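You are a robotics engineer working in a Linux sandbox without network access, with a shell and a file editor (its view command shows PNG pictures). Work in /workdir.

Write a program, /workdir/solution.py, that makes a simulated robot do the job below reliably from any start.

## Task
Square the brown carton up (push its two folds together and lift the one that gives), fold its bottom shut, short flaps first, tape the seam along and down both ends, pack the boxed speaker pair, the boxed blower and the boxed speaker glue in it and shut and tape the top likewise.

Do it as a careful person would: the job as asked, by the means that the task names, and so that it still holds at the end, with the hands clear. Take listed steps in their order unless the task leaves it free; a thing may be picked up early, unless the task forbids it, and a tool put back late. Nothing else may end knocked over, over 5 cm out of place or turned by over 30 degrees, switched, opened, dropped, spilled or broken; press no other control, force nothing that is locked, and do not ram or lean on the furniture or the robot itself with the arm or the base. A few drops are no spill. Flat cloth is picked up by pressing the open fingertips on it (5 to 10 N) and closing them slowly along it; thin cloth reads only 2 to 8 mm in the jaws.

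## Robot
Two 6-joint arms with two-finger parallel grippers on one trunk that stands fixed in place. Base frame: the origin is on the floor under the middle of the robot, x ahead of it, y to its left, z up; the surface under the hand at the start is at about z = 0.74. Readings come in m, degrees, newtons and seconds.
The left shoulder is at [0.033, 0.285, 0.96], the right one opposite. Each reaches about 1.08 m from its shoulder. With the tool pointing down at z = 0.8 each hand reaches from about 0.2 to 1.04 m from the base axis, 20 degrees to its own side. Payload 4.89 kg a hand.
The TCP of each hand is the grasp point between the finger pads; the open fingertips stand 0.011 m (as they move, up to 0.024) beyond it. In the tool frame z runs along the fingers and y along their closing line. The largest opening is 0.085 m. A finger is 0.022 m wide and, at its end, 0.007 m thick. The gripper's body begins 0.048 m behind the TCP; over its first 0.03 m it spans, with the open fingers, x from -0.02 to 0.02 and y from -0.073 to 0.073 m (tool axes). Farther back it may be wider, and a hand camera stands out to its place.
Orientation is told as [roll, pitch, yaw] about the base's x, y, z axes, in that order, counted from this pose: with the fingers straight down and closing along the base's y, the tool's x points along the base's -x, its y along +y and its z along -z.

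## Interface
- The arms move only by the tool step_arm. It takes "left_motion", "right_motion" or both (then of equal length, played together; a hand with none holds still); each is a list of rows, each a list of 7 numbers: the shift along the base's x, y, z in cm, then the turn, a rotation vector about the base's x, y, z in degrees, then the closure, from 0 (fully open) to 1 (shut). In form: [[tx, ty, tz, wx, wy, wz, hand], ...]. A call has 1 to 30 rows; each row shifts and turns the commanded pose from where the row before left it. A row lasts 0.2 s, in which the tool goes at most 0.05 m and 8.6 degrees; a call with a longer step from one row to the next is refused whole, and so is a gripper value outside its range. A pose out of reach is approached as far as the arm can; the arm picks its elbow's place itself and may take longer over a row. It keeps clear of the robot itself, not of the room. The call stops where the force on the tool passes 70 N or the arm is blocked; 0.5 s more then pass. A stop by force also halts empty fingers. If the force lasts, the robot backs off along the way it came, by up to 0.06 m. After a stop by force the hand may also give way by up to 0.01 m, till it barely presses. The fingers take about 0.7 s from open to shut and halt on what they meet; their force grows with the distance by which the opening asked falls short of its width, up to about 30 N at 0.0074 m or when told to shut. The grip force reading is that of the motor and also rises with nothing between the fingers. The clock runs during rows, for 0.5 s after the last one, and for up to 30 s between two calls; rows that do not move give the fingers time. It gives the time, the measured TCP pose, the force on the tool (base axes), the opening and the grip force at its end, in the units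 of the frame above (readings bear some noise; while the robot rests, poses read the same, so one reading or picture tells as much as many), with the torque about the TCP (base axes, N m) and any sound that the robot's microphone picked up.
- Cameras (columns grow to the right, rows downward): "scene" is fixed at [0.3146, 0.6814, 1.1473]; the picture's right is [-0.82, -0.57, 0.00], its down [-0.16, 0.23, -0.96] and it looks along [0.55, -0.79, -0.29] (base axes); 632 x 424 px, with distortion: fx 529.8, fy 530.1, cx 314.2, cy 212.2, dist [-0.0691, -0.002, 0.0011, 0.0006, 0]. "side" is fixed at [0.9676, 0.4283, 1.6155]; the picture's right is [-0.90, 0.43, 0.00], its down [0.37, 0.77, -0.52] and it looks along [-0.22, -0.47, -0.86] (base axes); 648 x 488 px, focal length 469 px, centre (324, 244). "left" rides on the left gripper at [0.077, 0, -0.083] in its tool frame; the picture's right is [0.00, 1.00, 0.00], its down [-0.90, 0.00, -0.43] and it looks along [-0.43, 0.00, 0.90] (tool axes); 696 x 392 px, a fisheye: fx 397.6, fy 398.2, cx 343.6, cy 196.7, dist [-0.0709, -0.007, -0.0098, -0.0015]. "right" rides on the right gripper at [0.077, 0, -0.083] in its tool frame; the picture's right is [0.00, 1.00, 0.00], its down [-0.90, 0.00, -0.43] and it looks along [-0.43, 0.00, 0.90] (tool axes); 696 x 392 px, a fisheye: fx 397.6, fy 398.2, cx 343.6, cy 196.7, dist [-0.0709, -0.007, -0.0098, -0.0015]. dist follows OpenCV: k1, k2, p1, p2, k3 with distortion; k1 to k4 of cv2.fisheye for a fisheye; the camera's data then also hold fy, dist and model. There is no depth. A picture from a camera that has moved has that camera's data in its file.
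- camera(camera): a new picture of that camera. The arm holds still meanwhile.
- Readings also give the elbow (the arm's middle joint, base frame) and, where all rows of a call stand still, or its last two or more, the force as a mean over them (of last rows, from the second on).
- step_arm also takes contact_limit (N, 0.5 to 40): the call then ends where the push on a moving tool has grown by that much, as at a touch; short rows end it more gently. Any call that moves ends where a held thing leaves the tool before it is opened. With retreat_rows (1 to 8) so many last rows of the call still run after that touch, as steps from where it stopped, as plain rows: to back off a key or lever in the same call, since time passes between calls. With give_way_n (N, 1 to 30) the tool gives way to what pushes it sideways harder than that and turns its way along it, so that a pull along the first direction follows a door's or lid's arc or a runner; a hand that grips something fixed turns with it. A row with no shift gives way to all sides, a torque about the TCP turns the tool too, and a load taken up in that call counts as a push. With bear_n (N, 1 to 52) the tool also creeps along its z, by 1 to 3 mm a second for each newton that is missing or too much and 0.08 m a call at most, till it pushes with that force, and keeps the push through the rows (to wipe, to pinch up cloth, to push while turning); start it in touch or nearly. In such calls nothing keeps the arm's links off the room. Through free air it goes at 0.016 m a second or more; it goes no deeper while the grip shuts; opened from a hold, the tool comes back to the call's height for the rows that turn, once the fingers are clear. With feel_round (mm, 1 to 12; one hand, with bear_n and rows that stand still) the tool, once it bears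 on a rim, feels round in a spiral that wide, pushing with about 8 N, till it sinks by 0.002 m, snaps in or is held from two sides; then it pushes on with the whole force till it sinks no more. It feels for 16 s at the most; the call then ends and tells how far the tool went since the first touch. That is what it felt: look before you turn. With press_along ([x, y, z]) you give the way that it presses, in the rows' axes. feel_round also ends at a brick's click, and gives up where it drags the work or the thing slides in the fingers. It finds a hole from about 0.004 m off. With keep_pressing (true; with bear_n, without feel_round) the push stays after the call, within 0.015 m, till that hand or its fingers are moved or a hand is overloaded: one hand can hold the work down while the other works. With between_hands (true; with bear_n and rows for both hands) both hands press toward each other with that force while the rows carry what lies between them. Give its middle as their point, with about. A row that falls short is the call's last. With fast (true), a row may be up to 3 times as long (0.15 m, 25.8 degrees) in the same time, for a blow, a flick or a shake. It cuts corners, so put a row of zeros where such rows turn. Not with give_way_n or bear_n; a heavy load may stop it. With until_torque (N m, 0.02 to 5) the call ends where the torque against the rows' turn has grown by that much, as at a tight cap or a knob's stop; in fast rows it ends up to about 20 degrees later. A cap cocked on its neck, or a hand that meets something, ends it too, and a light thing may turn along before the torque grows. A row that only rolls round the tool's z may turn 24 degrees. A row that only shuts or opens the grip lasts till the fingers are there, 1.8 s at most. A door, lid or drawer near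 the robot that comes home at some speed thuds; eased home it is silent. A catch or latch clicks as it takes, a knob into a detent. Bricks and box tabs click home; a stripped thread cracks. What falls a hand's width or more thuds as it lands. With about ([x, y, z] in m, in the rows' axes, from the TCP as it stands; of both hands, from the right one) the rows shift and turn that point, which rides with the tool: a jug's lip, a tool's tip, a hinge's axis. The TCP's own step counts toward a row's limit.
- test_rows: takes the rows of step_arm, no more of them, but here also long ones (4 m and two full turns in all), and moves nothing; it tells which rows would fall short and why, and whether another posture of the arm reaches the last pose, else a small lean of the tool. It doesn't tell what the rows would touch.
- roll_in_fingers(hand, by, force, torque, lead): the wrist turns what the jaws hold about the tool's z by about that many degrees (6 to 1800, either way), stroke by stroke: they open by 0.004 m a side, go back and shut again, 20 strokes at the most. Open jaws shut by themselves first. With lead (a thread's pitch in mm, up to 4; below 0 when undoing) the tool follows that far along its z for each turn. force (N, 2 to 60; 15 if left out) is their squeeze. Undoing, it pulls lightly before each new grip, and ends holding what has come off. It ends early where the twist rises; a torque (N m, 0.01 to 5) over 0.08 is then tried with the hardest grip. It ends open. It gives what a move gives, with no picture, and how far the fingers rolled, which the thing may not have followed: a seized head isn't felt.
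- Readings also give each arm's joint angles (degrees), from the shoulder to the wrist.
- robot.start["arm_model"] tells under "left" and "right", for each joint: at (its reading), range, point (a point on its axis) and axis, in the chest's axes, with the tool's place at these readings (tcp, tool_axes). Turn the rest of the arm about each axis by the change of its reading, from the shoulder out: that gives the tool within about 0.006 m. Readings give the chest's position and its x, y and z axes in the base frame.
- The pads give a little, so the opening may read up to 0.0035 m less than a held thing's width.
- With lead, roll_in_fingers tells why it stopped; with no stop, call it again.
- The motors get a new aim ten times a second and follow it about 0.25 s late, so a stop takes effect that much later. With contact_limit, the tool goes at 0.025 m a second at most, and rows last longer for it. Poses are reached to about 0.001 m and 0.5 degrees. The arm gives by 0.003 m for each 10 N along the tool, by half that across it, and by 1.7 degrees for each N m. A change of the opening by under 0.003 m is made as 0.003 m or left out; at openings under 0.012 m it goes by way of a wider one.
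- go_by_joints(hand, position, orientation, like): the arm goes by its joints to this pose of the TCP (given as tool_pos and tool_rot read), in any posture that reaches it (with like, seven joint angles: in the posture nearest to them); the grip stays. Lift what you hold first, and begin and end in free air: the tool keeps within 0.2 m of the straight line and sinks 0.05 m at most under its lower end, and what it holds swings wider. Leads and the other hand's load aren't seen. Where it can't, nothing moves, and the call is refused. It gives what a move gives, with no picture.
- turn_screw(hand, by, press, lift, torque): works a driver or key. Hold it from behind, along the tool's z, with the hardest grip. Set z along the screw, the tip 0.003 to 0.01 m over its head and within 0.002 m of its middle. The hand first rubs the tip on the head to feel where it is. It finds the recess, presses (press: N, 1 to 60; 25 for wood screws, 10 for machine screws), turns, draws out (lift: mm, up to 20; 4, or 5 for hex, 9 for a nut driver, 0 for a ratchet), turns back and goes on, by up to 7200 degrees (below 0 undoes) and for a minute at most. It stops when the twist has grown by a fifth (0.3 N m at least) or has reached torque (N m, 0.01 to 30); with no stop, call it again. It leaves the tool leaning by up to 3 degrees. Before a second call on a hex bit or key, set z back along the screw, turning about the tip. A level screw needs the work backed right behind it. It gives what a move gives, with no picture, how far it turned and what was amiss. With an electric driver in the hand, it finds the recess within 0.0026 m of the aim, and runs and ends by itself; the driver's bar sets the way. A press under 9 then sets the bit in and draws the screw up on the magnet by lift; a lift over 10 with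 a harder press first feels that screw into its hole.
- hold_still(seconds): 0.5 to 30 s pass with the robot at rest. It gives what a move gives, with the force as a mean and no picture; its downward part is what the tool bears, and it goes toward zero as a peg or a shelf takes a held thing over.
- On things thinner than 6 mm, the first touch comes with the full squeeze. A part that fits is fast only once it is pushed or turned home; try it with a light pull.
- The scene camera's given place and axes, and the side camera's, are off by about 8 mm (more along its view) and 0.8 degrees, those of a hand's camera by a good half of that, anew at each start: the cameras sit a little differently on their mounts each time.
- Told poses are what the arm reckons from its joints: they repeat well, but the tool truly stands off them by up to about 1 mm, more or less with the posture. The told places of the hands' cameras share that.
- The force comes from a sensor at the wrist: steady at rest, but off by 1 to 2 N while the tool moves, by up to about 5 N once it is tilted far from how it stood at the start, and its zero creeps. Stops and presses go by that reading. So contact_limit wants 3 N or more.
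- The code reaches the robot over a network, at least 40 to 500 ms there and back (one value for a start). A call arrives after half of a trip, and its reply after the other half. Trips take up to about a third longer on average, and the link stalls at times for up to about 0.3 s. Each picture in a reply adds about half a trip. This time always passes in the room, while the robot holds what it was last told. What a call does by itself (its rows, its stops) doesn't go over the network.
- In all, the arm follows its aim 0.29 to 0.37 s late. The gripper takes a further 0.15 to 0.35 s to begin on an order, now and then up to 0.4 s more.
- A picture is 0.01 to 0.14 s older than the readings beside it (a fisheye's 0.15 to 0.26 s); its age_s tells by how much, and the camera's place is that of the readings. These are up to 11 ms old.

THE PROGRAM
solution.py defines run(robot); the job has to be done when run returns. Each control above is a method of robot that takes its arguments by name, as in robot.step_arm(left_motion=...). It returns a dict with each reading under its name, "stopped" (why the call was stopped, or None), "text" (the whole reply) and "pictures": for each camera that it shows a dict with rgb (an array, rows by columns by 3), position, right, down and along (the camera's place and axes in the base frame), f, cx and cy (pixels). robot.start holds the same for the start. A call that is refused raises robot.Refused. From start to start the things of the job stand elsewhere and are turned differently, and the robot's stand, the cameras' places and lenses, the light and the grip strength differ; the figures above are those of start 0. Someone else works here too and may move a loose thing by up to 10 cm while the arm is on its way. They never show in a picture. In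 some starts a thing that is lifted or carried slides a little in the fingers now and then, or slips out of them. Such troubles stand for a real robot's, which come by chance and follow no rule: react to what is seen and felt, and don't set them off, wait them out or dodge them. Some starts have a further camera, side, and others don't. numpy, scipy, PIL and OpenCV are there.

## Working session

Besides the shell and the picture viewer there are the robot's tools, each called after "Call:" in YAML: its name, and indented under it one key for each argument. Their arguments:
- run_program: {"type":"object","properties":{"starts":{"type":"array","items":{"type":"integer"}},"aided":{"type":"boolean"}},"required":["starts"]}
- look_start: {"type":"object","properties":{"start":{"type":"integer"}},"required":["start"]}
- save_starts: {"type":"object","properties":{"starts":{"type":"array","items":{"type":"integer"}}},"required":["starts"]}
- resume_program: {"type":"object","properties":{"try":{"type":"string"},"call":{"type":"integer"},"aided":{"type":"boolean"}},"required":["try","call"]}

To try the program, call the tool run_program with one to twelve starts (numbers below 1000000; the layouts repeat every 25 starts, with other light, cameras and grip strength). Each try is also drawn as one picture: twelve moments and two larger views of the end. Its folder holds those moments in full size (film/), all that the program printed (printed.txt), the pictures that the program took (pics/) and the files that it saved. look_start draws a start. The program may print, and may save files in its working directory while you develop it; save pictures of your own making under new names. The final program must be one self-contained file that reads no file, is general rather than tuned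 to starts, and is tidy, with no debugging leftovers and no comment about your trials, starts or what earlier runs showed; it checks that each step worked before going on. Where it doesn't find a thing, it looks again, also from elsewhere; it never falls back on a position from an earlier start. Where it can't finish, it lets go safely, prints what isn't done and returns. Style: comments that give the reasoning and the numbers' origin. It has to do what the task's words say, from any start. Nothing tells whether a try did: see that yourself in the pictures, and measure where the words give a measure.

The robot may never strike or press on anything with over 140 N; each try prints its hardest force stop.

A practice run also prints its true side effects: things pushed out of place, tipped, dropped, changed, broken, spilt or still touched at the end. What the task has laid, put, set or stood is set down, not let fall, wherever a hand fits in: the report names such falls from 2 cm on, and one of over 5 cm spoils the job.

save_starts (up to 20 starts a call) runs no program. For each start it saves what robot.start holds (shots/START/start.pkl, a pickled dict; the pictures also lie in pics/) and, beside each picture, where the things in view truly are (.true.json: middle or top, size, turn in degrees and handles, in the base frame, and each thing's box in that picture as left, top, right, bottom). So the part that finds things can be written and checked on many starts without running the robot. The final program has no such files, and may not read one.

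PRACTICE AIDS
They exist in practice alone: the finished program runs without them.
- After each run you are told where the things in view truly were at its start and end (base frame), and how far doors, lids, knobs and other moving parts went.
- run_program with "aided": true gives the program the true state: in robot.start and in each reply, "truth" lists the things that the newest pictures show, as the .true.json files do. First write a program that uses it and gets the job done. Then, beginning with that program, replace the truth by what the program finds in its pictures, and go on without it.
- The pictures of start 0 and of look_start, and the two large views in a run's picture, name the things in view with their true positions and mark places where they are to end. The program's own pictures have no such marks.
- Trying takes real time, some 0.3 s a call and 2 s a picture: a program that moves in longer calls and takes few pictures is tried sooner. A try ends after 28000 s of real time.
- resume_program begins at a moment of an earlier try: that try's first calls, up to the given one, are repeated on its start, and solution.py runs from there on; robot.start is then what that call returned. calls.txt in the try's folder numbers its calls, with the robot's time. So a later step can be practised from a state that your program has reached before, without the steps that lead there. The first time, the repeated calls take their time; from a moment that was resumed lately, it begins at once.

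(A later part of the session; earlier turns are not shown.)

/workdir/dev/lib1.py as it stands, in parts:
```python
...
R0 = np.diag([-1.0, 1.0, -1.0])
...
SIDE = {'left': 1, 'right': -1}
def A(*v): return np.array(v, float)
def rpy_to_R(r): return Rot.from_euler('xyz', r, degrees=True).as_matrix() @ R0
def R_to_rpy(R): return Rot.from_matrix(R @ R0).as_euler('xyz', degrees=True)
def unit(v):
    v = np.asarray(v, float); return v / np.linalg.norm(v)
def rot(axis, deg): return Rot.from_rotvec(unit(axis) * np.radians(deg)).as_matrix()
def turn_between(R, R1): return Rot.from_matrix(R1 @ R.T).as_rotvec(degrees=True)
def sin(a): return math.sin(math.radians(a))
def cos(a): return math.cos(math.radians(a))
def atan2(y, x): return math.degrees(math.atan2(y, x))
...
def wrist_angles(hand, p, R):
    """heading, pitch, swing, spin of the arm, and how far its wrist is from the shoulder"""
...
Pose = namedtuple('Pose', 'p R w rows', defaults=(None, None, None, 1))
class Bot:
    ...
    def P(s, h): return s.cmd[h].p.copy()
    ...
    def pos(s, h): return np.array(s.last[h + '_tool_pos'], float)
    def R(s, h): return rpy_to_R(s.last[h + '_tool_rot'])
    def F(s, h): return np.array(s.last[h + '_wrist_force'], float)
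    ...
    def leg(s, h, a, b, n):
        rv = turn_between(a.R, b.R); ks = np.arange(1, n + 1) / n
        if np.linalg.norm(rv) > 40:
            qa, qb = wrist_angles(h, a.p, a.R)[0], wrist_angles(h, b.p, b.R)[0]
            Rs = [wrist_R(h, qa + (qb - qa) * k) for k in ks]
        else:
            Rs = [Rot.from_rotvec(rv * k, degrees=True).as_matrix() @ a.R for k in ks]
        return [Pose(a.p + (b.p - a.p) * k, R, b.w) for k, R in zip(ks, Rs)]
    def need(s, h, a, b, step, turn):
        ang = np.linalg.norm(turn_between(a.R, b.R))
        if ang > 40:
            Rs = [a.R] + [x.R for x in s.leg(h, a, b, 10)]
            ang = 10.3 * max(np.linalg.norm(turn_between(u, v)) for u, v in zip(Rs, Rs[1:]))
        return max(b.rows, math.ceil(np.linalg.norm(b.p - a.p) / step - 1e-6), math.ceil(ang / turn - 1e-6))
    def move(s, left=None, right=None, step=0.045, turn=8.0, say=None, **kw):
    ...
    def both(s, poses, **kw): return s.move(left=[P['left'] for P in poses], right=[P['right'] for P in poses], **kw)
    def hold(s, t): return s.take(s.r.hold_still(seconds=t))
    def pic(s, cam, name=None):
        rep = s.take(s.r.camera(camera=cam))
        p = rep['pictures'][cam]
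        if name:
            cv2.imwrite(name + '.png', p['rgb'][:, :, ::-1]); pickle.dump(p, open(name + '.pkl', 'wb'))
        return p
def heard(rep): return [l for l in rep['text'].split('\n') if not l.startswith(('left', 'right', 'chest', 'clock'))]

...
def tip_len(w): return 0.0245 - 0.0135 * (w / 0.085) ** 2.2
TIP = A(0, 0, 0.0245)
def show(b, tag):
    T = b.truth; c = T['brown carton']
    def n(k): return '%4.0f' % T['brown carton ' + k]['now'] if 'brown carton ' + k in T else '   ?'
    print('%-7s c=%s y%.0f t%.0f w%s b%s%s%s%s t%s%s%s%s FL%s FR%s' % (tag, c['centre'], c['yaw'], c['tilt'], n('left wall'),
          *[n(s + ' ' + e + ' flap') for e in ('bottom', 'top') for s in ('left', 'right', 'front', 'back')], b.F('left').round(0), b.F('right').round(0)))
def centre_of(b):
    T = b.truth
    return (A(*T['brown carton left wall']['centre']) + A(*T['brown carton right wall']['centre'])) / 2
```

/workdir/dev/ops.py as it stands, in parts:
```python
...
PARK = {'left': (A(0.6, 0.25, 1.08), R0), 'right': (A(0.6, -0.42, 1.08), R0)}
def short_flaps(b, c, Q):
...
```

Call:
resume_program:
  try: "019_start24"
  call: 85
  aided: true

```text
start 24: the program crashed; ended at 195 s after 11 calls; force stops 0; side effects: none; picture: runs/023_start24/film.png
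truly, at the start (base frame, m): brown carton middle [0.704, -0.16, 0.742], turned -90.0 degrees; boxed speaker pair middle [0.946, -0.048, 0.755], turned -102.0 degrees; brown carton inside top [0.659, -0.16, 0.818], turned -90.0 degrees; boxed blower middle [0.713, 0.082, 0.755], turned -160.0 degrees; boxed speaker glue middle [0.812, 0.091, 0.758], turned -96.0 degrees; brown carton right bottom flap middle [0.619, -0.345, 0.744], turned to -0.0 degrees (shut 90.0, open 0.0); brown carton back bottom flap middle [0.615, -0.31, 0.751], turned to 0.0 degrees (shut 90.0, open 0.0); brown carton back wall middle [0.704, -0.31, 0.751], turned to 178.0 degrees (shut 90.0, open 0.0); brown carton back top flap middle [0.793, -0.31, 0.751], turned to 0.0 degrees (shut 90.0, open 0.0); red tape gun middle [0.818, -0.589, 0.769], turned 13.0 degrees; brown carton front bottom flap middle [0.615, -0.16, 0.742], turned to 0.0 degrees (shut 90.0, open 0.0); brown carton left bottom flap middle [0.619, -0.125, 0.748], turned to 0.0 degrees (shut 90.0, open 0.0); brown carton left wall middle [0.704, -0.125, 0.748], turned to 2.0 degrees (shut 90.0, open 0.0); brown carton front top flap middle [0.793, -0.16, 0.742], turned to 0.0 degrees (shut 90.0, open 0.0); brown carton left top flap middle [0.789, -0.125, 0.748], turned to 0.0 degrees (shut 90.0, open 0.0)
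truly, at the end (base frame, m): brown carton middle [0.675, -0.193, 0.866], turned -44.0 degrees; boxed speaker pair middle [0.946, -0.048, 0.755], turned -102.0 degrees; brown carton inside top [0.728, -0.138, 0.911], turned -44.0 degrees; boxed blower middle [0.713, 0.085, 0.755], turned -161.0 degrees; boxed speaker glue middle [0.812, 0.091, 0.758], turned -96.0 degrees; brown carton right wall middle [0.81, -0.217, 0.866], turned to 88.3 degrees (shut 90.0, open 0.0); brown carton left wall middle [0.649, -0.062, 0.866], turned to 88.3 degrees (shut 90.0, open 0.0); brown carton right bottom flap middle [0.81, -0.217, 0.951], turned to -0.0 degrees (shut 90.0, open 0.0); brown carton left bottom flap middle [0.649, -0.062, 0.951], turned to 0.0 degrees (shut 90.0, open 0.0); brown carton right top flap middle [0.81, -0.217, 0.782], turned to -0.0 degrees (shut 90.0, open 0.0); brown carton left top flap middle [0.649, -0.062, 0.782], turned to 0.0 degrees (shut 90.0, open 0.0); brown carton back wall middle [0.785, -0.086, 0.866], turned to 91.7 degrees (shut 90.0, open 0.0); brown carton front bottom flap middle [0.675, -0.193, 0.955], turned to 0.1 degrees (shut 90.0, open 0.0); brown carton back bottom flap middle [0.785, -0.086, 0.955], turned to 0.0 degrees (shut 90.0, open 0.0); brown carton front top flap middle [0.675, -0.193, 0.778], turned to 0.0 degrees (shut 90.0, open 0.0); brown carton back top flap middle [0.784, -0.086, 0.778], turned to 0.7 degrees (shut 90.0, open 0.0)
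truly, parts that move: brown carton right bottom flap turns from 90 (shut) to 0 (open) degrees: -0 at the start, -0 to -0 on the way, -0 at the end; brown carton back bottom flap turns from 90 (shut) to 0 (open) degrees: 0 at the start, 0 to 0 on the way, 0 at the end; brown carton back wall turns from 90 (shut) to 0 (open) degrees: 178 at the start, 90.4 to 178 on the way, 91.7 at the end; brown carton back top flap turns from 90 (shut) to 0 (open) degrees: 0 at the start, 0 to 0.7 on the way, 0.7 at the end; brown carton front bottom flap turns from 90 (shut) to 0 (open) degrees: 0 at the start, 0 to 0.1 on the way, 0.1 at the end; brown carton left bottom flap turns from 90 (shut) to 0 (open) degrees: 0 at the start, 0 to 0 on the way, 0 at the end; brown carton left wall turns from 90 (shut) to 0 (open) degrees: 2 at the start, 2 to 89.6 on the way, 88.3 at the end; brown carton front top flap turns from 90 (shut) to 0 (open) degrees: 0 at the start, 0 to 0 on the way, 0 at the end
touch   c=[0.643, -0.149, 0.867] y-90 t90 w  89 b   0  -0   0   0 t   0  -0   0   0 FL[-0.  4.  2.] FR[ 0. -4. -1.]
squeeze c=[0.643, -0.148, 0.867] y-90 t90 w  90 b   0  -0   0   0 t   0  -0   0   0 FL[-0.  8.  1.] FR[ 1. -9. -1.]
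-0.0015333333333333334
up      c=[0.644, -0.148, 0.88] y-90 t90 w  89 b   0  -0   0   0 t   0  -0   0   0 FL[-0.  7.  0.] FR[ 1. -8. -1.]
turned  c=[0.675, -0.193, 0.881] y-45 t90 w  88 b   0  -0   0   0 t   0  -0   0   0 FL[-6.  6.  0.] FR[ 6. -5.  1.]
down    c=[0.675, -0.194, 0.867] y-44 t90 w  88 b   0  -0   0   0 t   0  -0   0   1 FL[-7.  6.  3.] FR[ 8. -6.  2.]
SHORT left [ 0.59  -0.007  0.971] [ 0.6043 -0.0211  0.8709] [array([ 35.181, -50.715, 112.059, -35.468]), np.float64(0.449)] []
Traceback (most recent call last):
  File "solution.py", line 220, in run
    carry(b, centre_of(b), 0, c1, 45, 45, 45, 0.88)
    ~~~~~^^^^^^^^^^^^^^^^^^^^^^^^^^^^^^^^^^^^^^^^^^
  File "solution.py", line 186, in carry
    b.both([pose(c1, yaw1, p1, 0.04), pose(c1 + 0.1 * Z, yaw1, 40, 0.06)]); show(b, 'free')
    ~~~~~~^^^^^^^^^^^^^^^^^^^^^^^^^^^^^^^^^^^^^^^^^^^^^^^^^^^^^^^^^^^^^^^^
  File "solution.py", line 106, in both
    def both(s, poses, **kw): return s.move(left=[P['left'] for P in poses], right=[P['right'] for P in poses], **kw)
                                     ~~~~~~^^^^^^^^^^^^^^^^^^^^^^^^^^^^^^^^^^^^^^^^^^^^^^^^^^^^^^^^^^^^^^^^^^^^^^^^^^
  File "solution.py", line 98, in move
    print('SHORT', h, t[j - 1].p.round(3), s.pos(h), [np.round(x, 3) for x in wrist_angles(h, *t[j - 1][:2])], heard(rep)); raise RuntimeError('short')
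                                                                                                                            ^^^^^^^^^^^^^^^^^^^^^^^^^^^
RuntimeError: short
```

```bash
cd /workdir/dev; cat > e11.py <<'EOF'
def test(b, **paths):
    rows = {}
    for h, path in paths.items():
        pts = [b.cmd[h]]
        for wp in path:
            wp = Pose(wp[0], wp[1], 0.06); pts += b.leg(h, pts[-1], wp, b.need(h, pts[-1], wp, 0.045, 8))
        rows[h + '_motion'] = [[float(v) for v in (*(100 * (c.p - a.p)), *turn_between(a.R, c.R), 0.3)] for a, c in zip(pts, pts[1:])][:30]
    r = b.r.test_rows(**rows); print({k: v for k, v in r.items() if k not in ('truth', 'pictures')})
def run(robot):
    b = Bot(robot)
    print(b.last['left_joint angles'], b.last['right_joint angles'], b.last['left_elbow'], b.last['right_elbow'], b.pos('right'))
    test(b, left=[(A(0.59, -0.007, 0.971), b.R('left'))])
    test(b, left=[(A(0.604, 0.1, 0.871), b.R('left'))])
    test(b, left=[(A(0.45, -0.02, 0.871), b.R('left'))])
    b.pic('side', 'a'); b.pic('scene', 'b')
EOF
cat lib1.py cam.py ops.py e11.py > ../solution.py; tail -1 ../runs/023_start24/calls.txt
```

```text
96 195.4 s step_arm
```

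Call:
resume_program:
  try: "023_start24"
  call: 96

```text
start 24: the program ran to its end; ended at 196 s after 5 calls; force stops 0; side effects: none; picture: runs/024_start24/film.png
truly, at the start (base frame, m): brown carton middle [0.704, -0.16, 0.742], turned -90.0 degrees; boxed speaker pair middle [0.946, -0.048, 0.755], turned -102.0 degrees; brown carton inside top [0.659, -0.16, 0.818], turned -90.0 degrees; boxed blower middle [0.713, 0.082, 0.755], turned -160.0 degrees; boxed speaker glue middle [0.812, 0.091, 0.758], turned -96.0 degrees; brown carton right bottom flap middle [0.619, -0.345, 0.744], turned to -0.0 degrees (shut 90.0, open 0.0); brown carton back bottom flap middle [0.615, -0.31, 0.751], turned to 0.0 degrees (shut 90.0, open 0.0); brown carton back wall middle [0.704, -0.31, 0.751], turned to 178.0 degrees (shut 90.0, open 0.0); brown carton back top flap middle [0.793, -0.31, 0.751], turned to 0.0 degrees (shut 90.0, open 0.0); red tape gun middle [0.818, -0.589, 0.769], turned 13.0 degrees; brown carton front bottom flap middle [0.615, -0.16, 0.742], turned to 0.0 degrees (shut 90.0, open 0.0); brown carton left bottom flap middle [0.619, -0.125, 0.748], turned to 0.0 degrees (shut 90.0, open 0.0); brown carton left wall middle [0.704, -0.125, 0.748], turned to 2.0 degrees (shut 90.0, open 0.0); brown carton front top flap middle [0.793, -0.16, 0.742], turned to 0.0 degrees (shut 90.0, open 0.0); brown carton left top flap middle [0.789, -0.125, 0.748], turned to 0.0 degrees (shut 90.0, open 0.0)
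truly, at the end (base frame, m): brown carton middle [0.675, -0.193, 0.866], turned -44.0 degrees; boxed speaker pair middle [0.946, -0.048, 0.755], turned -102.0 degrees; boxed blower middle [0.713, 0.085, 0.755], turned -161.0 degrees; boxed speaker glue middle [0.812, 0.091, 0.758], turned -96.0 degrees; brown carton right wall middle [0.81, -0.217, 0.866], turned to 88.3 degrees (shut 90.0, open 0.0); brown carton left wall middle [0.649, -0.062, 0.866], turned to 88.3 degrees (shut 90.0, open 0.0); brown carton right bottom flap middle [0.81, -0.217, 0.951], turned to -0.0 degrees (shut 90.0, open 0.0); brown carton left bottom flap middle [0.649, -0.062, 0.951], turned to 0.0 degrees (shut 90.0, open 0.0); brown carton right top flap middle [0.81, -0.217, 0.782], turned to -0.0 degrees (shut 90.0, open 0.0); brown carton left top flap middle [0.649, -0.062, 0.782], turned to 0.0 degrees (shut 90.0, open 0.0); brown carton back wall middle [0.785, -0.086, 0.866], turned to 91.7 degrees (shut 90.0, open 0.0); brown carton front bottom flap middle [0.675, -0.193, 0.955], turned to 0.1 degrees (shut 90.0, open 0.0); brown carton back bottom flap middle [0.785, -0.086, 0.955], turned to 0.0 degrees (shut 90.0, open 0.0); brown carton front top flap middle [0.675, -0.193, 0.778], turned to 0.0 degrees (shut 90.0, open 0.0); brown carton back top flap middle [0.784, -0.086, 0.778], turned to 0.7 degrees (shut 90.0, open 0.0); carton leaflet middle [1.129, -0.333, 0.873], turned -83.0 degrees
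truly, parts that move: brown carton right bottom flap turns from 90 (shut) to 0 (open) degrees: -0 at the start, -0 to -0 on the way, -0 at the end; brown carton back bottom flap turns from 90 (shut) to 0 (open) degrees: 0 at the start, 0 to 0 on the way, 0 at the end; brown carton back wall turns from 90 (shut) to 0 (open) degrees: 178 at the start, 90.4 to 178 on the way, 91.7 at the end; brown carton back top flap turns from 90 (shut) to 0 (open) degrees: 0 at the start, 0 to 0.7 on the way, 0.7 at the end; brown carton front bottom flap turns from 90 (shut) to 0 (open) degrees: 0 at the start, 0 to 0.1 on the way, 0.1 at the end; brown carton left bottom flap turns from 90 (shut) to 0 (open) degrees: 0 at the start, 0 to 0 on the way, 0 at the end; brown carton left wall turns from 90 (shut) to 0 (open) degrees: 2 at the start, 2 to 89.6 on the way, 88.3 at the end; brown carton front top flap turns from 90 (shut) to 0 (open) degrees: 0 at the start, 0 to 0 on the way, 0 at the end
[37.0, 43.0, 0.0, 110.1, 206.1, 116.7, -38.8] [-12.4, 53.5, 0.0, 62.0, 92.0, 36.8, -175.3] [0.2869, 0.24, 1.2711] [0.3952, -0.487, 1.2128] [ 0.8426 -0.2569  0.8715]
{'stopped': None, 'text': 'every row is in reach', 'every row is in reach': ''}
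{'stopped': None, 'text': 'every row is in reach', 'every row is in reach': ''}
{'stopped': None, 'text': 'every row is in reach', 'every row is in reach': ''}
```

```bash
cd /workdir/dev; cat > e10.py <<'EOF'
def run(robot):
    b = Bot(robot)
    b.pic('side')
    Q = rot(Z, 45)
    b.both([{h: (b.P(h) + s * 0.03 * Q @ Y + 0.05 * Z, Q @ rot(Y, -20) @ rot(X, -s * 30) @ rot(Z, -90 * s) @ R0) for h, s in SIDE.items()}])
    short_flaps(b, centre_of(b) + 0.047 * Z, rot(Z, -45))
    b.move(right=[PARK['right']])
    b.pic('side', 'a')
EOF
cat lib1.py cam.py ops.py e10.py > ../solution.py
```

```text
(no output)
```

Call:
resume_program:
  try: "023_start24"
  call: 96
  aided: true

```text
start 24: the program ran to its end; ended at 248 s after 30 calls; force stops 0; side effects: none; picture: runs/025_start24/film.png
truly, at the start (base frame, m): brown carton middle [0.704, -0.16, 0.742], turned -90.0 degrees; boxed speaker pair middle [0.946, -0.048, 0.755], turned -102.0 degrees; brown carton inside top [0.659, -0.16, 0.818], turned -90.0 degrees; boxed blower middle [0.713, 0.082, 0.755], turned -160.0 degrees; boxed speaker glue middle [0.812, 0.091, 0.758], turned -96.0 degrees; brown carton right bottom flap middle [0.619, -0.345, 0.744], turned to -0.0 degrees (shut 90.0, open 0.0); brown carton back bottom flap middle [0.615, -0.31, 0.751], turned to 0.0 degrees (shut 90.0, open 0.0); brown carton back wall middle [0.704, -0.31, 0.751], turned to 178.0 degrees (shut 90.0, open 0.0); brown carton back top flap middle [0.793, -0.31, 0.751], turned to 0.0 degrees (shut 90.0, open 0.0); red tape gun middle [0.818, -0.589, 0.769], turned 13.0 degrees; brown carton front bottom flap middle [0.615, -0.16, 0.742], turned to 0.0 degrees (shut 90.0, open 0.0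); brown carton left bottom flap middle [0.619, -0.125, 0.748], turned to 0.0 degrees (shut 90.0, open 0.0); brown carton left wall middle [0.704, -0.125, 0.748], turned to 2.0 degrees (shut 90.0, open 0.0); brown carton front top flap middle [0.793, -0.16, 0.742], turned to 0.0 degrees (shut 90.0, open 0.0); brown carton left top flap middle [0.789, -0.125, 0.748], turned to 0.0 degrees (shut 90.0, open 0.0)
truly, at the end (base frame, m): brown carton middle [0.672, -0.194, 0.866], turned -50.0 degrees; boxed speaker pair middle [0.946, -0.048, 0.755], turned -102.0 degrees; brown carton inside top [0.732, -0.145, 0.911], turned -50.0 degrees; boxed blower middle [0.713, 0.085, 0.755], turned -161.0 degrees; boxed speaker glue middle [0.812, 0.091, 0.758], turned -96.0 degrees; brown carton front bottom flap middle [0.672, -0.194, 0.955], turned to -1.4 degrees (shut 90.0, open 0.0); brown carton right bottom flap middle [0.782, -0.204, 0.922], turned to 77.3 degrees (shut 90.0, open 0.0); brown carton right wall middle [0.805, -0.233, 0.866], turned to 87.4 degrees (shut 90.0, open 0.0); brown carton left bottom flap middle [0.684, -0.089, 0.927], turned to 68.8 degrees (shut 90.0, open 0.0); brown carton front top flap middle [0.673, -0.193, 0.778], turned to 0.9 degrees (shut 90.0, open 0.0); brown carton left wall middle [0.663, -0.061, 0.866], turned to 87.4 degrees (shut 90.0, open 0.0); brown carton back bottom flap middle [0.796, -0.1, 0.955], turned to -1.4 degrees (shut 90.0, open 0.0); brown carton right top flap middle [0.805, -0.234, 0.782], turned to -0.0 degrees (shut 90.0, open 0.0); red tape gun middle [0.818, -0.589, 0.769], turned 13.0 degrees; brown carton back wall middle [0.795, -0.101, 0.866], turned to 92.6 degrees (shut 90.0, open 0.0); brown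 carton left top flap middle [0.663, -0.061, 0.782], turned to 0.0 degrees (shut 90.0, open 0.0)
truly, parts that move: brown carton right bottom flap turns from 90 (shut) to 0 (open) degrees: -0 at the start, -0 to 144.3 on the way, 77.3 at the end; brown carton back bottom flap turns from 90 (shut) to 0 (open) degrees: 0 at the start, -5.4 to 0 on the way, -1.4 at the end; brown carton back wall turns from 90 (shut) to 0 (open) degrees: 178 at the start, 91.7 to 178 on the way, 92.6 at the end; brown carton back top flap turns from 90 (shut) to 0 (open) degrees: 0 at the start, 0 to 1 on the way, 0.7 at the end; brown carton front bottom flap turns from 90 (shut) to 0 (open) degrees: 0 at the start, -5.4 to 0.1 on the way, -1.4 at the end; brown carton left bottom flap turns from 90 (shut) to 0 (open) degrees: 0 at the start, 0 to 132 on the way, 68.8 at the end; brown carton left wall turns from 90 (shut) to 0 (open) degrees: 2 at the start, 2 to 88.3 on the way, 87.4 at the end; brown carton front top flap turns from 90 (shut) to 0 (open) degrees: 0 at the start, 0 to 1.1 on the way, 0.9 at the end
S0      c=[0.674, -0.193, 0.866] y-44 t90 w  88 b   2   2   0   0 t   0  -0   0   1 FL[-1.  1.  1.] FR[ 2. -1. -0.]
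S20     c=[0.67, -0.185, 0.868] y-46 t89 w  83 b  18  18   0   0 t   0  -0   0   1 FL[-3.  3. -0.] FR[ 4. -4. -1.]
S40     c=[0.664, -0.18, 0.866] y-48 t90 w  81 b  35  33  -3  -3 t   0  -0   0   1 FL[-3.  5.  2.] FR[ 4. -6.  1.]
S60     c=[0.665, -0.181, 0.866] y-49 t90 w  83 b  53  53  -5  -5 t   0  -0   0   1 FL[-3.  5.  5.] FR[ 4. -7.  4.]
S75     c=[0.666, -0.183, 0.866] y-49 t90 w  85 b  68  68  -5  -5 t   0  -0   0   1 FL[-1.  6.  6.] FR[ 2. -7.  6.]
S90     c=[0.668, -0.185, 0.866] y-49 t90 w  87 b  86  88  -1  -2 t   0  -0   0   1 FL[-0.  1.  4.] FR[ 2. -2.  3.]
rel     c=[0.668, -0.185, 0.866] y-49 t90 w  87 b  43  44  -1  -2 t   0  -0   0   1 FL[-0.  0.  0.] FR[ 1. -1. -1.]
O90     c=[0.664, -0.178, 0.866] y-50 t90 w  88 b  87  44  -1  -2 t  -0  -0   0   1 FL[ 0. -0.  3.] FR[-0. -0.  0.]
O110    c=[0.664, -0.178, 0.866] y-50 t90 w  88 b 103  44  -1  -2 t  -0  -0   0   1 FL[-1.  0.  4.] FR[ 0. -1.  0.]
O125    c=[0.663, -0.178, 0.866] y-49 t90 w  88 b 115  44  -1  -2 t  -0  -0   0   1 FL[ 0. -1.  3.] FR[ 0. -0.  0.]
O135    c=[0.663, -0.178, 0.866] y-49 t90 w  88 b 124  44  -1  -2 t  -0  -0   0   1 FL[ 1. -0.  3.] FR[ 0. -1.  0.]
O145    c=[0.662, -0.177, 0.866] y-49 t90 w  87 b 132  44  -1  -2 t  -0  -0   0   1 FL[ 1. -1.  2.] FR[-0. -0.  0.]
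rel     c=[0.661, -0.175, 0.866] y-50 t90 w  87 b  69  44  -1  -1 t  -0  -0   0   1 FL[-0.  0. -1.] FR[-0. -0. -0.]
O90     c=[0.659, -0.175, 0.866] y-50 t90 w  88 b  69  88  -1  -1 t  -0  -0   1   0 FL[-0. -0.  0.] FR[ 1. -1.  3.]
O110    c=[0.659, -0.175, 0.866] y-50 t90 w  88 b  69 111  -1  -1 t  -0  -0   1   0 FL[-0.  0.  0.] FR[-1. -2.  5.]
O125    c=[0.659, -0.175, 0.866] y-50 t90 w  88 b  69 131  -1  -1 t  -0  -0   1   1 FL[-0.  0.  0.] FR[-1.  0.  5.]
O135    c=[0.661, -0.177, 0.868] y-50 t90 w  88 b  69 140  -1  -1 t  -0  -0   1   1 FL[-1. -0.  0.] FR[-1.  0.  4.]
O145    c=[0.666, -0.184, 0.875] y-50 t90 w  87 b  69 144  -1  -1 t  -0  -0   1   1 FL[-0.  0. -0.] FR[-1.  1.  4.]
rel     c=[0.672, -0.194, 0.866] y-50 t90 w  87 b  69  77  -1  -1 t   0  -0   1   1 FL[-0.  0. -0.] FR[-0. -0. -0.]
```

```bash
cd /workdir/dev; cat >> ops.py <<'EOF'
def frame_of(b):
    T = b.truth; d = A(*T['brown carton right wall']['centre']) - A(*T['brown carton left wall']['centre'])
    if d[0] - d[1] < 0: d = -d
    return rot(Z, atan2(d[1], d[0]))
def long_flaps(b, c, Q):
    def pose(a, gap=0.0, r=0.055):
        out = {}
        for h, s in SIDE.items():
            R = Q @ rot(X, -s * (15 if s > 0 else 35)) @ rot(Y, -25 if s > 0 else 0) @ R0
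            d = A(0, -s * sin(a), cos(a)); n = A(0, s * cos(a), sin(a))
            tip = c + Q @ (s * 0.075 * Y + r * d + n * (0.003 + gap + 0.007 * cos(a) + 0.005 * sin(a)))
            out[h] = (tip - R @ TIP, R, 0.0)
        return out
    P = pose(0, 0.02)
    b.both([{h: (v[0] + 0.04 * Z, v[1], 0.0) for h, v in P.items()}, P])
    for a in (0, 10, 20, 30, 40, 50):
        b.both([pose(a)], step=0.008); show(b, 'L%d' % a)
    b.pic('side', 'l50')
    return pose
EOF
cat > e10.py <<'EOF'
def run(robot):
    b = Bot(robot)
    b.pic('side')
    pose = long_flaps(b, centre_of(b) + 0.051 * Z, frame_of(b))
    for a in (60, 70, 80, 90):
        b.both([pose(a, r=0.04)], step=0.008); show(b, 'L%d' % a)
    b.pic('side', 'l90')
    b.both([pose(a, r=0.04) for a in (70, 50, 30)] + [pose(30, 0.08)], step=0.02); show(b, 'rel')
    b.both([PARK])
    b.pic('side', 'a')
EOF
cat lib1.py cam.py ops.py e10.py > ../solution.py; tail -1 ../runs/025_start24/calls.txt
```

```text
126 247.6 s camera
```

Call:
resume_program:
  try: "025_start24"
  call: 126
  aided: true

```text
start 24: the program crashed; ended at 256 s after 6 calls; force stops 0; side effects: spares carton front bottom is still touched; spares carton back bottom is still touched; picture: runs/026_start24/film.png
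truly, at the start (base frame, m): brown carton middle [0.704, -0.16, 0.742], turned -90.0 degrees; boxed speaker pair middle [0.946, -0.048, 0.755], turned -102.0 degrees; brown carton inside top [0.659, -0.16, 0.818], turned -90.0 degrees; boxed blower middle [0.713, 0.082, 0.755], turned -160.0 degrees; boxed speaker glue middle [0.812, 0.091, 0.758], turned -96.0 degrees; brown carton right bottom flap middle [0.619, -0.345, 0.744], turned to -0.0 degrees (shut 90.0, open 0.0); brown carton back bottom flap middle [0.615, -0.31, 0.751], turned to 0.0 degrees (shut 90.0, open 0.0); brown carton back wall middle [0.704, -0.31, 0.751], turned to 178.0 degrees (shut 90.0, open 0.0); brown carton back top flap middle [0.793, -0.31, 0.751], turned to 0.0 degrees (shut 90.0, open 0.0); red tape gun middle [0.818, -0.589, 0.769], turned 13.0 degrees; brown carton front bottom flap middle [0.615, -0.16, 0.742], turned to 0.0 degrees (shut 90.0, open 0.0); brown carton left bottom flap middle [0.619, -0.125, 0.748], turned to 0.0 degrees (shut 90.0, open 0.0); brown carton left wall middle [0.704, -0.125, 0.748], turned to 2.0 degrees (shut 90.0, open 0.0); brown carton front top flap middle [0.793, -0.16, 0.742], turned to 0.0 degrees (shut 90.0, open 0.0); brown carton left top flap middle [0.789, -0.125, 0.748], turned to 0.0 degrees (shut 90.0, open 0.0)
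truly, at the end (base frame, m): brown carton middle [0.677, -0.194, 0.866], turned -49.0 degrees; boxed speaker pair middle [0.946, -0.048, 0.755], turned -102.0 degrees; brown carton inside top [0.735, -0.144, 0.911], turned -49.0 degrees; boxed blower middle [0.713, 0.085, 0.755], turned -161.0 degrees; boxed speaker glue middle [0.812, 0.091, 0.758], turned -96.0 degrees; brown carton front bottom flap middle [0.681, -0.191, 0.955], turned to 7.4 degrees (shut 90.0, open 0.0); brown carton back bottom flap middle [0.79, -0.099, 0.955], turned to 9.0 degrees (shut 90.0, open 0.0); brown carton left bottom flap middle [0.686, -0.087, 0.927], turned to 69.4 degrees (shut 90.0, open 0.0); brown carton back wall middle [0.794, -0.095, 0.866], turned to 90.4 degrees (shut 90.0, open 0.0); brown carton right bottom flap middle [0.784, -0.201, 0.922], turned to 77.2 degrees (shut 90.0, open 0.0); brown carton left wall middle [0.663, -0.059, 0.866], turned to 89.6 degrees (shut 90.0, open 0.0); brown carton right wall middle [0.808, -0.229, 0.866], turned to 89.6 degrees (shut 90.0, open 0.0); brown carton front top flap middle [0.677, -0.194, 0.778], turned to 0.2 degrees (shut 90.0, open 0.0); brown carton back top flap middle [0.794, -0.095, 0.778], turned to 0.7 degrees (shut 90.0, open 0.0); brown carton left top flap middle [0.663, -0.059, 0.782], turned to 0.0 degrees (shut 90.0, open 0.0)
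truly, parts that move: brown carton right bottom flap turns from 90 (shut) to 0 (open) degrees: -0 at the start, -0 to 144.3 on the way, 77.2 at the end; brown carton back bottom flap turns from 90 (shut) to 0 (open) degrees: 0 at the start, -5.4 to 9 on the way, 9 at the end; brown carton back wall turns from 90 (shut) to 0 (open) degrees: 178 at the start, 90.4 to 178 on the way, 90.4 at the end; brown carton back top flap turns from 90 (shut) to 0 (open) degrees: 0 at the start, 0 to 1 on the way, 0.7 at the end; brown carton front bottom flap turns from 90 (shut) to 0 (open) degrees: 0 at the start, -5.4 to 7.4 on the way, 7.4 at the end; brown carton left bottom flap turns from 90 (shut) to 0 (open) degrees: 0 at the start, 0 to 132 on the way, 69.4 at the end; brown carton left wall turns from 90 (shut) to 0 (open) degrees: 2 at the start, 2 to 89.6 on the way, 89.6 at the end; brown carton front top flap turns from 90 (shut) to 0 (open) degrees: 0 at the start, 0 to 1.1 on the way, 0.2 at the end
L0      c=[0.671, -0.195, 0.866] y-50 t90 w  88 b  69  77   1   1 t   0  -0   1   1 FL[1. 1. 0.] FR[-1. -2. -1.]
L10     c=[0.673, -0.195, 0.867] y-52 t90 w  90 b  69  77   6   8 t   0  -0   1   1 FL[4. 4. 0.] FR[-4. -6. -1.]
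L20     c=[0.675, -0.194, 0.867] y-51 t89 w  90 b  69  77   7   9 t   0  -0   1   1 FL[20. 21. -0.] FR[-20. -22.  -0.]
SHORT left [ 0.776 -0.099  0.992] [ 0.7904 -0.08    0.9928] [array([ 20.559, -15.905,  65.543, -23.086]), np.float64(0.729)] []
Traceback (most recent call last):
  File "solution.py", line 238, in run
    pose = long_flaps(b, centre_of(b) + 0.051 * Z, frame_of(b))
  File "solution.py", line 232, in long_flaps
    b.both([pose(a)], step=0.008); show(b, 'L%d' % a)
    ~~~~~~^^^^^^^^^^^^^^^^^^^^^^^
  File "solution.py", line 106, in both
    def both(s, poses, **kw): return s.move(left=[P['left'] for P in poses], right=[P['right'] for P in poses], **kw)
                                     ~~~~~~^^^^^^^^^^^^^^^^^^^^^^^^^^^^^^^^^^^^^^^^^^^^^^^^^^^^^^^^^^^^^^^^^^^^^^^^^^
  File "solution.py", line 98, in move
    print('SHORT', h, t[j - 1].p.round(3), s.pos(h), [np.round(x, 3) for x in wrist_angles(h, *t[j - 1][:2])], heard(rep)); raise RuntimeError('short')
                                                                                                                            ^^^^^^^^^^^^^^^^^^^^^^^^^^^
RuntimeError: short
```

```bash
cd /workdir/dev; cat >> ops.py <<'EOF'
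def crease(b, h, c, Q, e, depth=0.028, wend=0.010):
    R = Q @ rot(Z, 90 if h == 'right' else -90) @ R0
    if abs(wrist_angles(h, c, R)[0][3]) > 100: R = rot(Z, 180) @ R
    def at(w, z, out=0.004): return c + Q @ X * e * (0.113 + out - w / 2) + (z + tip_len(w)) * Z, R, w
    b.move(**{h: [at(0.058, 0.085), at(0.058, 0.04)]})
    b.move(**{h: [at(0.058, -depth)]}, step=0.012); show(b, 'down')
    for w in (0.04, 0.025, wend):
        b.move(**{h: [at(w, -depth, 0.0) + (4,)]}); show(b, 'w%.3f' % b.last[h + '_width'])
    b.move(**{h: [at(0.058, -depth) + (5,)]}); show(b, 'open')
    b.move(**{h: [at(0.058, 0.085)]}, step=0.02); show(b, 'up')
EOF
cat > e10.py <<'EOF'
def run(robot):
    b = Bot(robot)
    b.pic('side')
    b.move(right=[(A(0.7, -0.3, 1.05),)])
    crease(b, 'right', centre_of(b) + 0.047 * Z, frame_of(b), 1)
    b.move(right=[PARK['right']])
    crease(b, 'left', centre_of(b) + 0.047 * Z, frame_of(b), -1, wend=0.0)
    b.pic('side', 'a')
    pose = long_flaps(b, centre_of(b) + 0.051 * Z, frame_of(b))
    for a in (60, 70, 80, 90):
        b.both([pose(a, r=0.04)], step=0.008); show(b, 'L%d' % a)
    b.pic('side', 'l90')
    b.both([pose(a, r=0.04) for a in (70, 50, 30)] + [pose(30, 0.08)], step=0.02); show(b, 'rel')
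    b.both([PARK])
    b.pic('side', 'b')
EOF
cat lib1.py cam.py ops.py e10.py > ../solution.py
```

```text
(no output)
```

Call:
resume_program:
  try: "025_start24"
  call: 126
  aided: true

```text
start 24: the program ran to its end; ended at 298 s after 34 calls; force stops 0; side effects: none; picture: runs/027_start24/film.png
truly, at the start (base frame, m): brown carton middle [0.704, -0.16, 0.742], turned -90.0 degrees; boxed speaker pair middle [0.946, -0.048, 0.755], turned -102.0 degrees; brown carton inside top [0.659, -0.16, 0.818], turned -90.0 degrees; boxed blower middle [0.713, 0.082, 0.755], turned -160.0 degrees; boxed speaker glue middle [0.812, 0.091, 0.758], turned -96.0 degrees; brown carton right bottom flap middle [0.619, -0.345, 0.744], turned to -0.0 degrees (shut 90.0, open 0.0); brown carton back bottom flap middle [0.615, -0.31, 0.751], turned to 0.0 degrees (shut 90.0, open 0.0); brown carton back wall middle [0.704, -0.31, 0.751], turned to 178.0 degrees (shut 90.0, open 0.0); brown carton back top flap middle [0.793, -0.31, 0.751], turned to 0.0 degrees (shut 90.0, open 0.0); red tape gun middle [0.818, -0.589, 0.769], turned 13.0 degrees; brown carton front bottom flap middle [0.615, -0.16, 0.742], turned to 0.0 degrees (shut 90.0, open 0.0); brown carton left bottom flap middle [0.619, -0.125, 0.748], turned to 0.0 degrees (shut 90.0, open 0.0); brown carton left wall middle [0.704, -0.125, 0.748], turned to 2.0 degrees (shut 90.0, open 0.0); brown carton front top flap middle [0.793, -0.16, 0.742], turned to 0.0 degrees (shut 90.0, open 0.0); brown carton left top flap middle [0.789, -0.125, 0.748], turned to 0.0 degrees (shut 90.0, open 0.0)
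truly, at the end (base frame, m): brown carton middle [0.676, -0.199, 0.866], turned -44.0 degrees; boxed speaker pair middle [0.946, -0.048, 0.755], turned -102.0 degrees; brown carton inside top [0.729, -0.144, 0.911], turned -44.0 degrees; boxed blower middle [0.713, 0.085, 0.755], turned -161.0 degrees; boxed speaker glue middle [0.812, 0.091, 0.758], turned -96.0 degrees; brown carton front bottom flap middle [0.693, -0.182, 0.947], turned to 39.3 degrees (shut 90.0, open 0.0); brown carton right bottom flap middle [0.785, -0.196, 0.914], turned to 88.7 degrees (shut 90.0, open 0.0); brown carton right wall middle [0.812, -0.224, 0.866], turned to 87.5 degrees (shut 90.0, open 0.0); brown carton left bottom flap middle [0.677, -0.096, 0.912], turned to 92.3 degrees (shut 90.0, open 0.0); brown carton back bottom flap middle [0.771, -0.11, 0.947], turned to 38.8 degrees (shut 90.0, open 0.0); brown carton front top flap middle [0.676, -0.199, 0.778], turned to 1.3 degrees (shut 90.0, open 0.0); brown carton left wall middle [0.651, -0.068, 0.866], turned to 87.5 degrees (shut 90.0, open 0.0); brown carton right top flap middle [0.812, -0.224, 0.782], turned to -0.0 degrees (shut 90.0, open 0.0); red tape gun middle [0.818, -0.589, 0.769], turned 13.0 degrees; brown carton back wall middle [0.787, -0.093, 0.866], turned to 92.5 degrees (shut 90.0, open 0.0); brown carton left top flap middle [0.651, -0.068, 0.782], turned to 0.0 degrees (shut 90.0, open 0.0)
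truly, parts that move: brown carton right bottom flap turns from 90 (shut) to 0 (open) degrees: -0 at the start, -0 to 165 on the way, 88.7 at the end; brown carton back bottom flap turns from 90 (shut) to 0 (open) degrees: 0 at the start, -1.4 to 79.2 on the way, 38.8 at the end; brown carton back wall turns from 90 (shut) to 0 (open) degrees: 178 at the start, 91.3 to 178 on the way, 92.5 at the end; brown carton back top flap turns from 90 (shut) to 0 (open) degrees: 0 at the start, 0 to 0.7 on the way, 0.6 at the end; brown carton front bottom flap turns from 90 (shut) to 0 (open) degrees: 0 at the start, -1.4 to 80.1 on the way, 39.3 at the end; brown carton left bottom flap turns from 90 (shut) to 0 (open) degrees: 0 at the start, 0 to 172 on the way, 92.3 at the end; brown carton left wall turns from 90 (shut) to 0 (open) degrees: 2 at the start, 2 to 88.7 on the way, 87.5 at the end; brown carton front top flap turns from 90 (shut) to 0 (open) degrees: 0 at the start, 0 to 1.3 on the way, 1.3 at the end
[0.671, -0.196, 0.867] y-48 t90 w  88 b  69 144  -1  -1 t   0  -0   1   1 FL[ 0.  0. -0.] FR[-1.  0.  1.]
w0.011  c=[0.673, -0.197, 0.867] y-48 t90 w  88 b  69 165  -1  -1 t   0  -0   1   1 FL[-0.  0.  0.] FR[-0. -0. -0.]
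open    c=[0.671, -0.194, 0.866] y-48 t90 w  87 b  69 119  -0  -1 t   0  -0   1   1 FL[ 0.  0. -0.] FR[ 0. -1.  3.]
up      c=[0.673, -0.196, 0.866] y-48 t90 w  87 b  69 106  -0  -1 t   0  -0   1   1 FL[-0.  0. -0.] FR[-0. -1. -0.]
down    c=[0.673, -0.196, 0.866] y-48 t90 w  88 b 117  89  -0  -1 t   0  -0   1   1 FL[-0.  0.  4.] FR[ 0. -0.  0.]
w0.041  c=[0.677, -0.197, 0.867] y-47 t90 w  88 b 127  89   0  -1 t   0  -0   1   1 FL[-0. -0.  0.] FR[0. 0. 0.]
STOP stopped in row 4 (left hand): the held thing left the tool; the commanded pose is now the measured one
w0.024  c=[0.678, -0.198, 0.867] y-46 t90 w  88 b 144  88   0  -1 t   0  -0   1   1 FL[-1.  0.  0.] FR[ 0. -0.  0.]
w0.007  c=[0.675, -0.194, 0.867] y-46 t90 w  88 b 172  88   0  -1 t   0  -0   1   1 FL[-0.  0.  0.] FR[ 0. -0.  0.]
open    c=[0.679, -0.197, 0.866] y-46 t90 w  89 b 118  88   0  -1 t   0  -0   1   1 FL[-1.  1.  3.] FR[ 0. -0.  0.]
up      c=[0.678, -0.196, 0.866] y-46 t90 w  88 b  92  88   0  -1 t   0  -0   1   1 FL[-0.  0. -0.] FR[ 0. -0.  0.]
L0      c=[0.676, -0.198, 0.867] y-45 t90 w  87 b  92  88   2   1 t   0  -0   1   1 FL[1. 1. 1.] FR[-1. -2. -1.]
L10     c=[0.676, -0.197, 0.868] y-45 t90 w  87 b  92  88   8   8 t   0  -0   1   1 FL[2. 3. 0.] FR[-2. -3. -1.]
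L20     c=[0.677, -0.196, 0.869] y-45 t90 w  87 b  92  88  15  17 t   0  -0   1   1 FL[5. 5. 1.] FR[-5. -6. -1.]
L30     c=[0.678, -0.197, 0.87] y-44 t90 w  87 b  92  88  23  26 t   0  -0   1   1 FL[6. 6. 0.] FR[-5. -7. -1.]
L40     c=[0.677, -0.199, 0.866] y-44 t90 w  87 b  92  88  34  32 t   0  -0   1   1 FL[5. 5. 2.] FR[-4. -6. -0.]
L50     c=[0.676, -0.199, 0.866] y-44 t90 w  88 b  92  88  43  41 t   0  -0   1   1 FL[6. 5. 2.] FR[-4. -6.  1.]
L60     c=[0.676, -0.199, 0.866] y-44 t90 w  88 b  92  89  48  47 t   0  -0   1   1 FL[1. 1. 8.] FR[-1. -2.  7.]
L70     c=[0.676, -0.199, 0.866] y-44 t90 w  88 b  92  89  59  57 t   0  -0   1   1 FL[2. 0. 9.] FR[-2. -1.  7.]
L80     c=[0.676, -0.199, 0.866] y-44 t90 w  88 b  92  89  68  67 t   0  -0   1   1 FL[0. 0. 9.] FR[-1.  0.  7.]
L90     c=[0.676, -0.199, 0.866] y-44 t90 w  88 b  92  89  80  79 t   0  -0   1   1 FL[1. 0. 8.] FR[-1.  0.  6.]
rel     c=[0.676, -0.199, 0.866] y-44 t90 w  88 b  92  89  39  39 t   0  -0   1   1 FL[-0.  0.  1.] FR[ 0. -1. -1.]
```

```bash
cd /workdir/dev; cat > gun.py <<'EOF'
ROLLER = A(0.1415, -0.0505, 0.0)
def pick_gun(b, alpha=0, ug=-0.043, dz=0.0):
    g = b.truth['red tape gun']; c = A(*g['centre']); Rg = rot(Z, g['yaw'])
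    Rl = rot(Y, -alpha) @ R0; pl = A(ug, -0.0175, dz)       # tool in the gun's frame
    p, R = c + Rg @ pl, Rg @ Rl
    b.move(right=[(A(*b.P('right')[:2], 0.98), None), (p - 0.10 * R[:, 2] - 0.01 * Rg[:, 0], R, 0.045), (p, R)])
    b.move(right=[(None, None, 0.0, 6)], say='grip')
    b.move(right=[(p + 0.03 * Z, R)], step=0.005)
    b.move(right=[(p + 0.2 * Z, R)], say='lift')
    return regrip(b)
def regrip(b):
    """in-hand pose from the truth: slip about the closing axis and along the pads"""
    g = b.truth['red tape gun']; R = b.R('right'); p = b.pos('right')
    v = R[:, 1]
    d = A(*g['centre']) - A(*g['handles'][0]); u = unit(d - v * (d @ v))
    Rg = np.column_stack([u, v, np.cross(u, v)])
    pl = Rg.T @ (p - A(*g['centre'])); Rl = Rg.T @ R
    print('in hand', pl.round(4), R_to_rpy(Rl).round(1))
    pl[1] = -0.0175
    return pl, Rl
def gun_pose(grip, roller, Rg):
    return roller + Rg @ (grip[0] - ROLLER), Rg @ grip[1]
def Gof(Q, phi): return Q @ rot(Y, -phi) @ np.column_stack([-Z, X, -Y])
EOF
cat > e10.py <<'EOF'
def run(robot):
    b = Bot(robot)
    b.pic('side')
    c = centre_of(b) + 0.051 * Z; Q = frame_of(b); print(c, atan2(Q[1, 0], Q[0, 0]))
    R = Q @ rot(Y, -25) @ R0; w = 0.06
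    def at(z): return c + Q @ A(-0.055, 0, z) - R @ A(0.011, 0, tip_len(w)), R, w
    b.move(left=[at(0.09), at(0.06)])
    for z in (0.02, 0.005, 0.0, -0.002, -0.004):
        b.move(left=[at(z)], step=0.008); show(b, 'z%.3f' % z)
    grip = pick_gun(b)
    b.move(right=[gun_pose(grip, c + Q @ A(0.2, 0, 0.0), Gof(Q, -15))])
    b.pic('side', 'a'); regrip(b); show(b, 'ready')
EOF
cat lib1.py cam.py gun.py ops.py e10.py > ../solution.py; tail -1 ../runs/027_start24/calls.txt
```

```text
160 297.9 s camera
```

Call:
resume_program:
  try: "027_start24"
  call: 160
  aided: true

```text
start 24: the program ran to its end; ended at 322 s after 13 calls; force stops 0; side effects: spares carton back bottom is still touched; spares carton front bottom is still touched; spares gun is still touched; picture: runs/028_start24/film.png
truly, at the start (base frame, m): brown carton middle [0.704, -0.16, 0.742], turned -90.0 degrees; boxed speaker pair middle [0.946, -0.048, 0.755], turned -102.0 degrees; brown carton inside top [0.659, -0.16, 0.818], turned -90.0 degrees; boxed blower middle [0.713, 0.082, 0.755], turned -160.0 degrees; boxed speaker glue middle [0.812, 0.091, 0.758], turned -96.0 degrees; brown carton right bottom flap middle [0.619, -0.345, 0.744], turned to -0.0 degrees (shut 90.0, open 0.0); brown carton back bottom flap middle [0.615, -0.31, 0.751], turned to 0.0 degrees (shut 90.0, open 0.0); brown carton back wall middle [0.704, -0.31, 0.751], turned to 178.0 degrees (shut 90.0, open 0.0); brown carton back top flap middle [0.793, -0.31, 0.751], turned to 0.0 degrees (shut 90.0, open 0.0); red tape gun middle [0.818, -0.589, 0.769], turned 13.0 degrees; brown carton front bottom flap middle [0.615, -0.16, 0.742], turned to 0.0 degrees (shut 90.0,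 open 0.0); brown carton left bottom flap middle [0.619, -0.125, 0.748], turned to 0.0 degrees (shut 90.0, open 0.0); brown carton left wall middle [0.704, -0.125, 0.748], turned to 2.0 degrees (shut 90.0, open 0.0); brown carton front top flap middle [0.793, -0.16, 0.742], turned to 0.0 degrees (shut 90.0, open 0.0); brown carton left top flap middle [0.789, -0.125, 0.748], turned to 0.0 degrees (shut 90.0, open 0.0)
truly, at the end (base frame, m): brown carton middle [0.676, -0.199, 0.866], turned -44.0 degrees; boxed speaker pair middle [0.946, -0.048, 0.755], turned -102.0 degrees; brown carton inside top [0.729, -0.144, 0.911], turned -44.0 degrees; boxed blower middle [0.713, 0.085, 0.755], turned -161.0 degrees; boxed speaker glue middle [0.812, 0.091, 0.758], turned -96.0 degrees; brown carton left bottom flap middle [0.678, -0.096, 0.912], turned to 92.3 degrees (shut 90.0, open 0.0); brown carton front bottom flap middle [0.702, -0.172, 0.917], turned to 89.7 degrees (shut 90.0, open 0.0); brown carton back bottom flap middle [0.761, -0.121, 0.917], turned to 89.5 degrees (shut 90.0, open 0.0); red tape gun middle [0.937, -0.342, 1.04], turned 135.0 degrees; brown carton left wall middle [0.651, -0.068, 0.866], turned to 87.5 degrees (shut 90.0, open 0.0); brown carton back wall middle [0.787, -0.093, 0.866], turned to 92.5 degrees (shut 90.0, open 0.0); brown carton right bottom flap middle [0.786, -0.196, 0.913], turned to 89.7 degrees (shut 90.0, open 0.0); brown carton left top flap middle [0.651, -0.068, 0.781], turned to 0.0 degrees (shut 90.0, open 0.0); brown carton right wall middle [0.812, -0.224, 0.866], turned to 87.5 degrees (shut 90.0, open 0.0); brown carton front top flap middle [0.676, -0.198, 0.778], turned to 1.1 degrees (shut 90.0, open 0.0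); brown carton back top flap middle [0.787, -0.093, 0.778], turned to 0.7 degrees (shut 90.0, open 0.0)
truly, parts that move: brown carton right bottom flap turns from 90 (shut) to 0 (open) degrees: -0 at the start, -0 to 165 on the way, 89.7 at the end; brown carton back bottom flap turns from 90 (shut) to 0 (open) degrees: 0 at the start, -1.4 to 89.5 on the way, 89.5 at the end; brown carton back wall turns from 90 (shut) to 0 (open) degrees: 178 at the start, 91.3 to 178 on the way, 92.5 at the end; brown carton back top flap turns from 90 (shut) to 0 (open) degrees: 0 at the start, 0 to 0.7 on the way, 0.7 at the end; brown carton front bottom flap turns from 90 (shut) to 0 (open) degrees: 0 at the start, -1.4 to 89.7 on the way, 89.7 at the end; brown carton left bottom flap turns from 90 (shut) to 0 (open) degrees: 0 at the start, 0 to 172 on the way, 92.3 at the end; brown carton left wall turns from 90 (shut) to 0 (open) degrees: 2 at the start, 2 to 88.7 on the way, 87.5 at the end; brown carton front top flap turns from 90 (shut) to 0 (open) degrees: 0 at the start, 0 to 1.3 on the way, 1.1 at the end
[ 0.7315 -0.146   0.917 ] -44.09635601248705
z0.020  c=[0.676, -0.199, 0.866] y-44 t90 w  88 b  92  89  65  64 t   0  -0   1   1 FL[-1.  1.  8.] FR[-0. -0. -0.]
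z0.005  c=[0.676, -0.199, 0.866] y-44 t90 w  88 b  92  89  78  77 t   0  -0   1   1 FL[-0. -0. 12.] FR[-0. -1. -0.]
z0.000  c=[0.676, -0.199, 0.866] y-44 t90 w  88 b  92  90  83  83 t   0  -0   1   1 FL[ 0.  0. 12.] FR[-0. -0. -0.]
z-0.002 c=[0.676, -0.199, 0.866] y-44 t90 w  88 b  92  90  85  85 t   0  -0   1   1 FL[-1. -0. 11.] FR[-0. -0. -0.]
z-0.004 c=[0.676, -0.199, 0.866] y-44 t90 w  88 b  92  90  88  88 t   0  -0   1   1 FL[-0.  0. 11.] FR[-0. -0. -0.]
grip t=313.1 stopped:  right p=[0.7799, -0.6152, 0.7693] r=[-0.2, -0.3, 12.9] F=[-0.4, -0.7, 2.0] w=0.0221 g=27
lift t=316.5 stopped:  right p=[0.7801, -0.6147, 0.9685] r=[-0.2, 0.2, 13.0] F=[0.1, -0.6, -4.4] w=0.0221 g=27
in hand [-0.0552 -0.0184 -0.006 ] [  0.  -35.6  -0. ]
in hand [-0.055  -0.0173 -0.0059] [ -0.  -35.7   0. ]
ready   c=[0.676, -0.199, 0.866] y-44 t90 w  88 b  92  90  90  90 t   0  -0   1   1 FL[ 0. -1. 10.] FR[ 0. -1. -5.]
```

```bash
cd /workdir/dev; cat > e12.py <<'EOF'
def run(robot):
    b = Bot(robot)
    b.pic('side')
    c = A(0.7315, -0.146, 0.917); Q = rot(Z, -44.1)
    grip = (A(-0.055, -0.0175, -0.006), rpy_to_R([0, -35.6, 0]))
    names = set(b.truth)
    F0 = [None]
    def go(x, z, phi, **kw):
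        rep = b.move(right=[gun_pose(grip, c + Q @ A(x, 0, z), Gof(Q, phi))], **kw)
        rep2 = b.hold(0.5)
        T = b.truth
        print('%.3f %.3f %d' % (x, z, phi), 'F', (Q.T @ b.F('right')).round(1), 'T', (Q.T @ b.T('right')).round(2), 'FL', (Q.T @ b.F('left')).round(0), T['brown carton']['centre'], T['brown carton front bottom flap']['now'], heard(rep), heard(rep2), set(b.truth) - names or '')
    go(0.145, -0.055, -30)
    for x in (0.128, 0.124, 0.12, 0.116): go(x, -0.055, -30, step=0.003)
    b.pic('side', 'a')
    for z in (-0.04, -0.02, -0.003): go(x, z, -30, step=0.005)
    b.pic('side', 'b')
    go(0.116, 0.007, -20, step=0.004, turn=3)
    go(0.11, 0.010, -10, step=0.004, turn=3)
    for x in (0.10, 0.08, 0.06, 0.04): go(x, 0.010, -10, step=0.005)
    b.pic('side', 'c'); b.pic('left', 'cl')
    go(0.04, 0.03, -10, step=0.005)
    b.pic('side', 'd'); b.pic('left', 'dl')
EOF
cat lib1.py cam.py gun.py ops.py e12.py > ../solution.py; tail -1 ../runs/028_start24/calls.txt
```

```text
173 321.9 s camera
```

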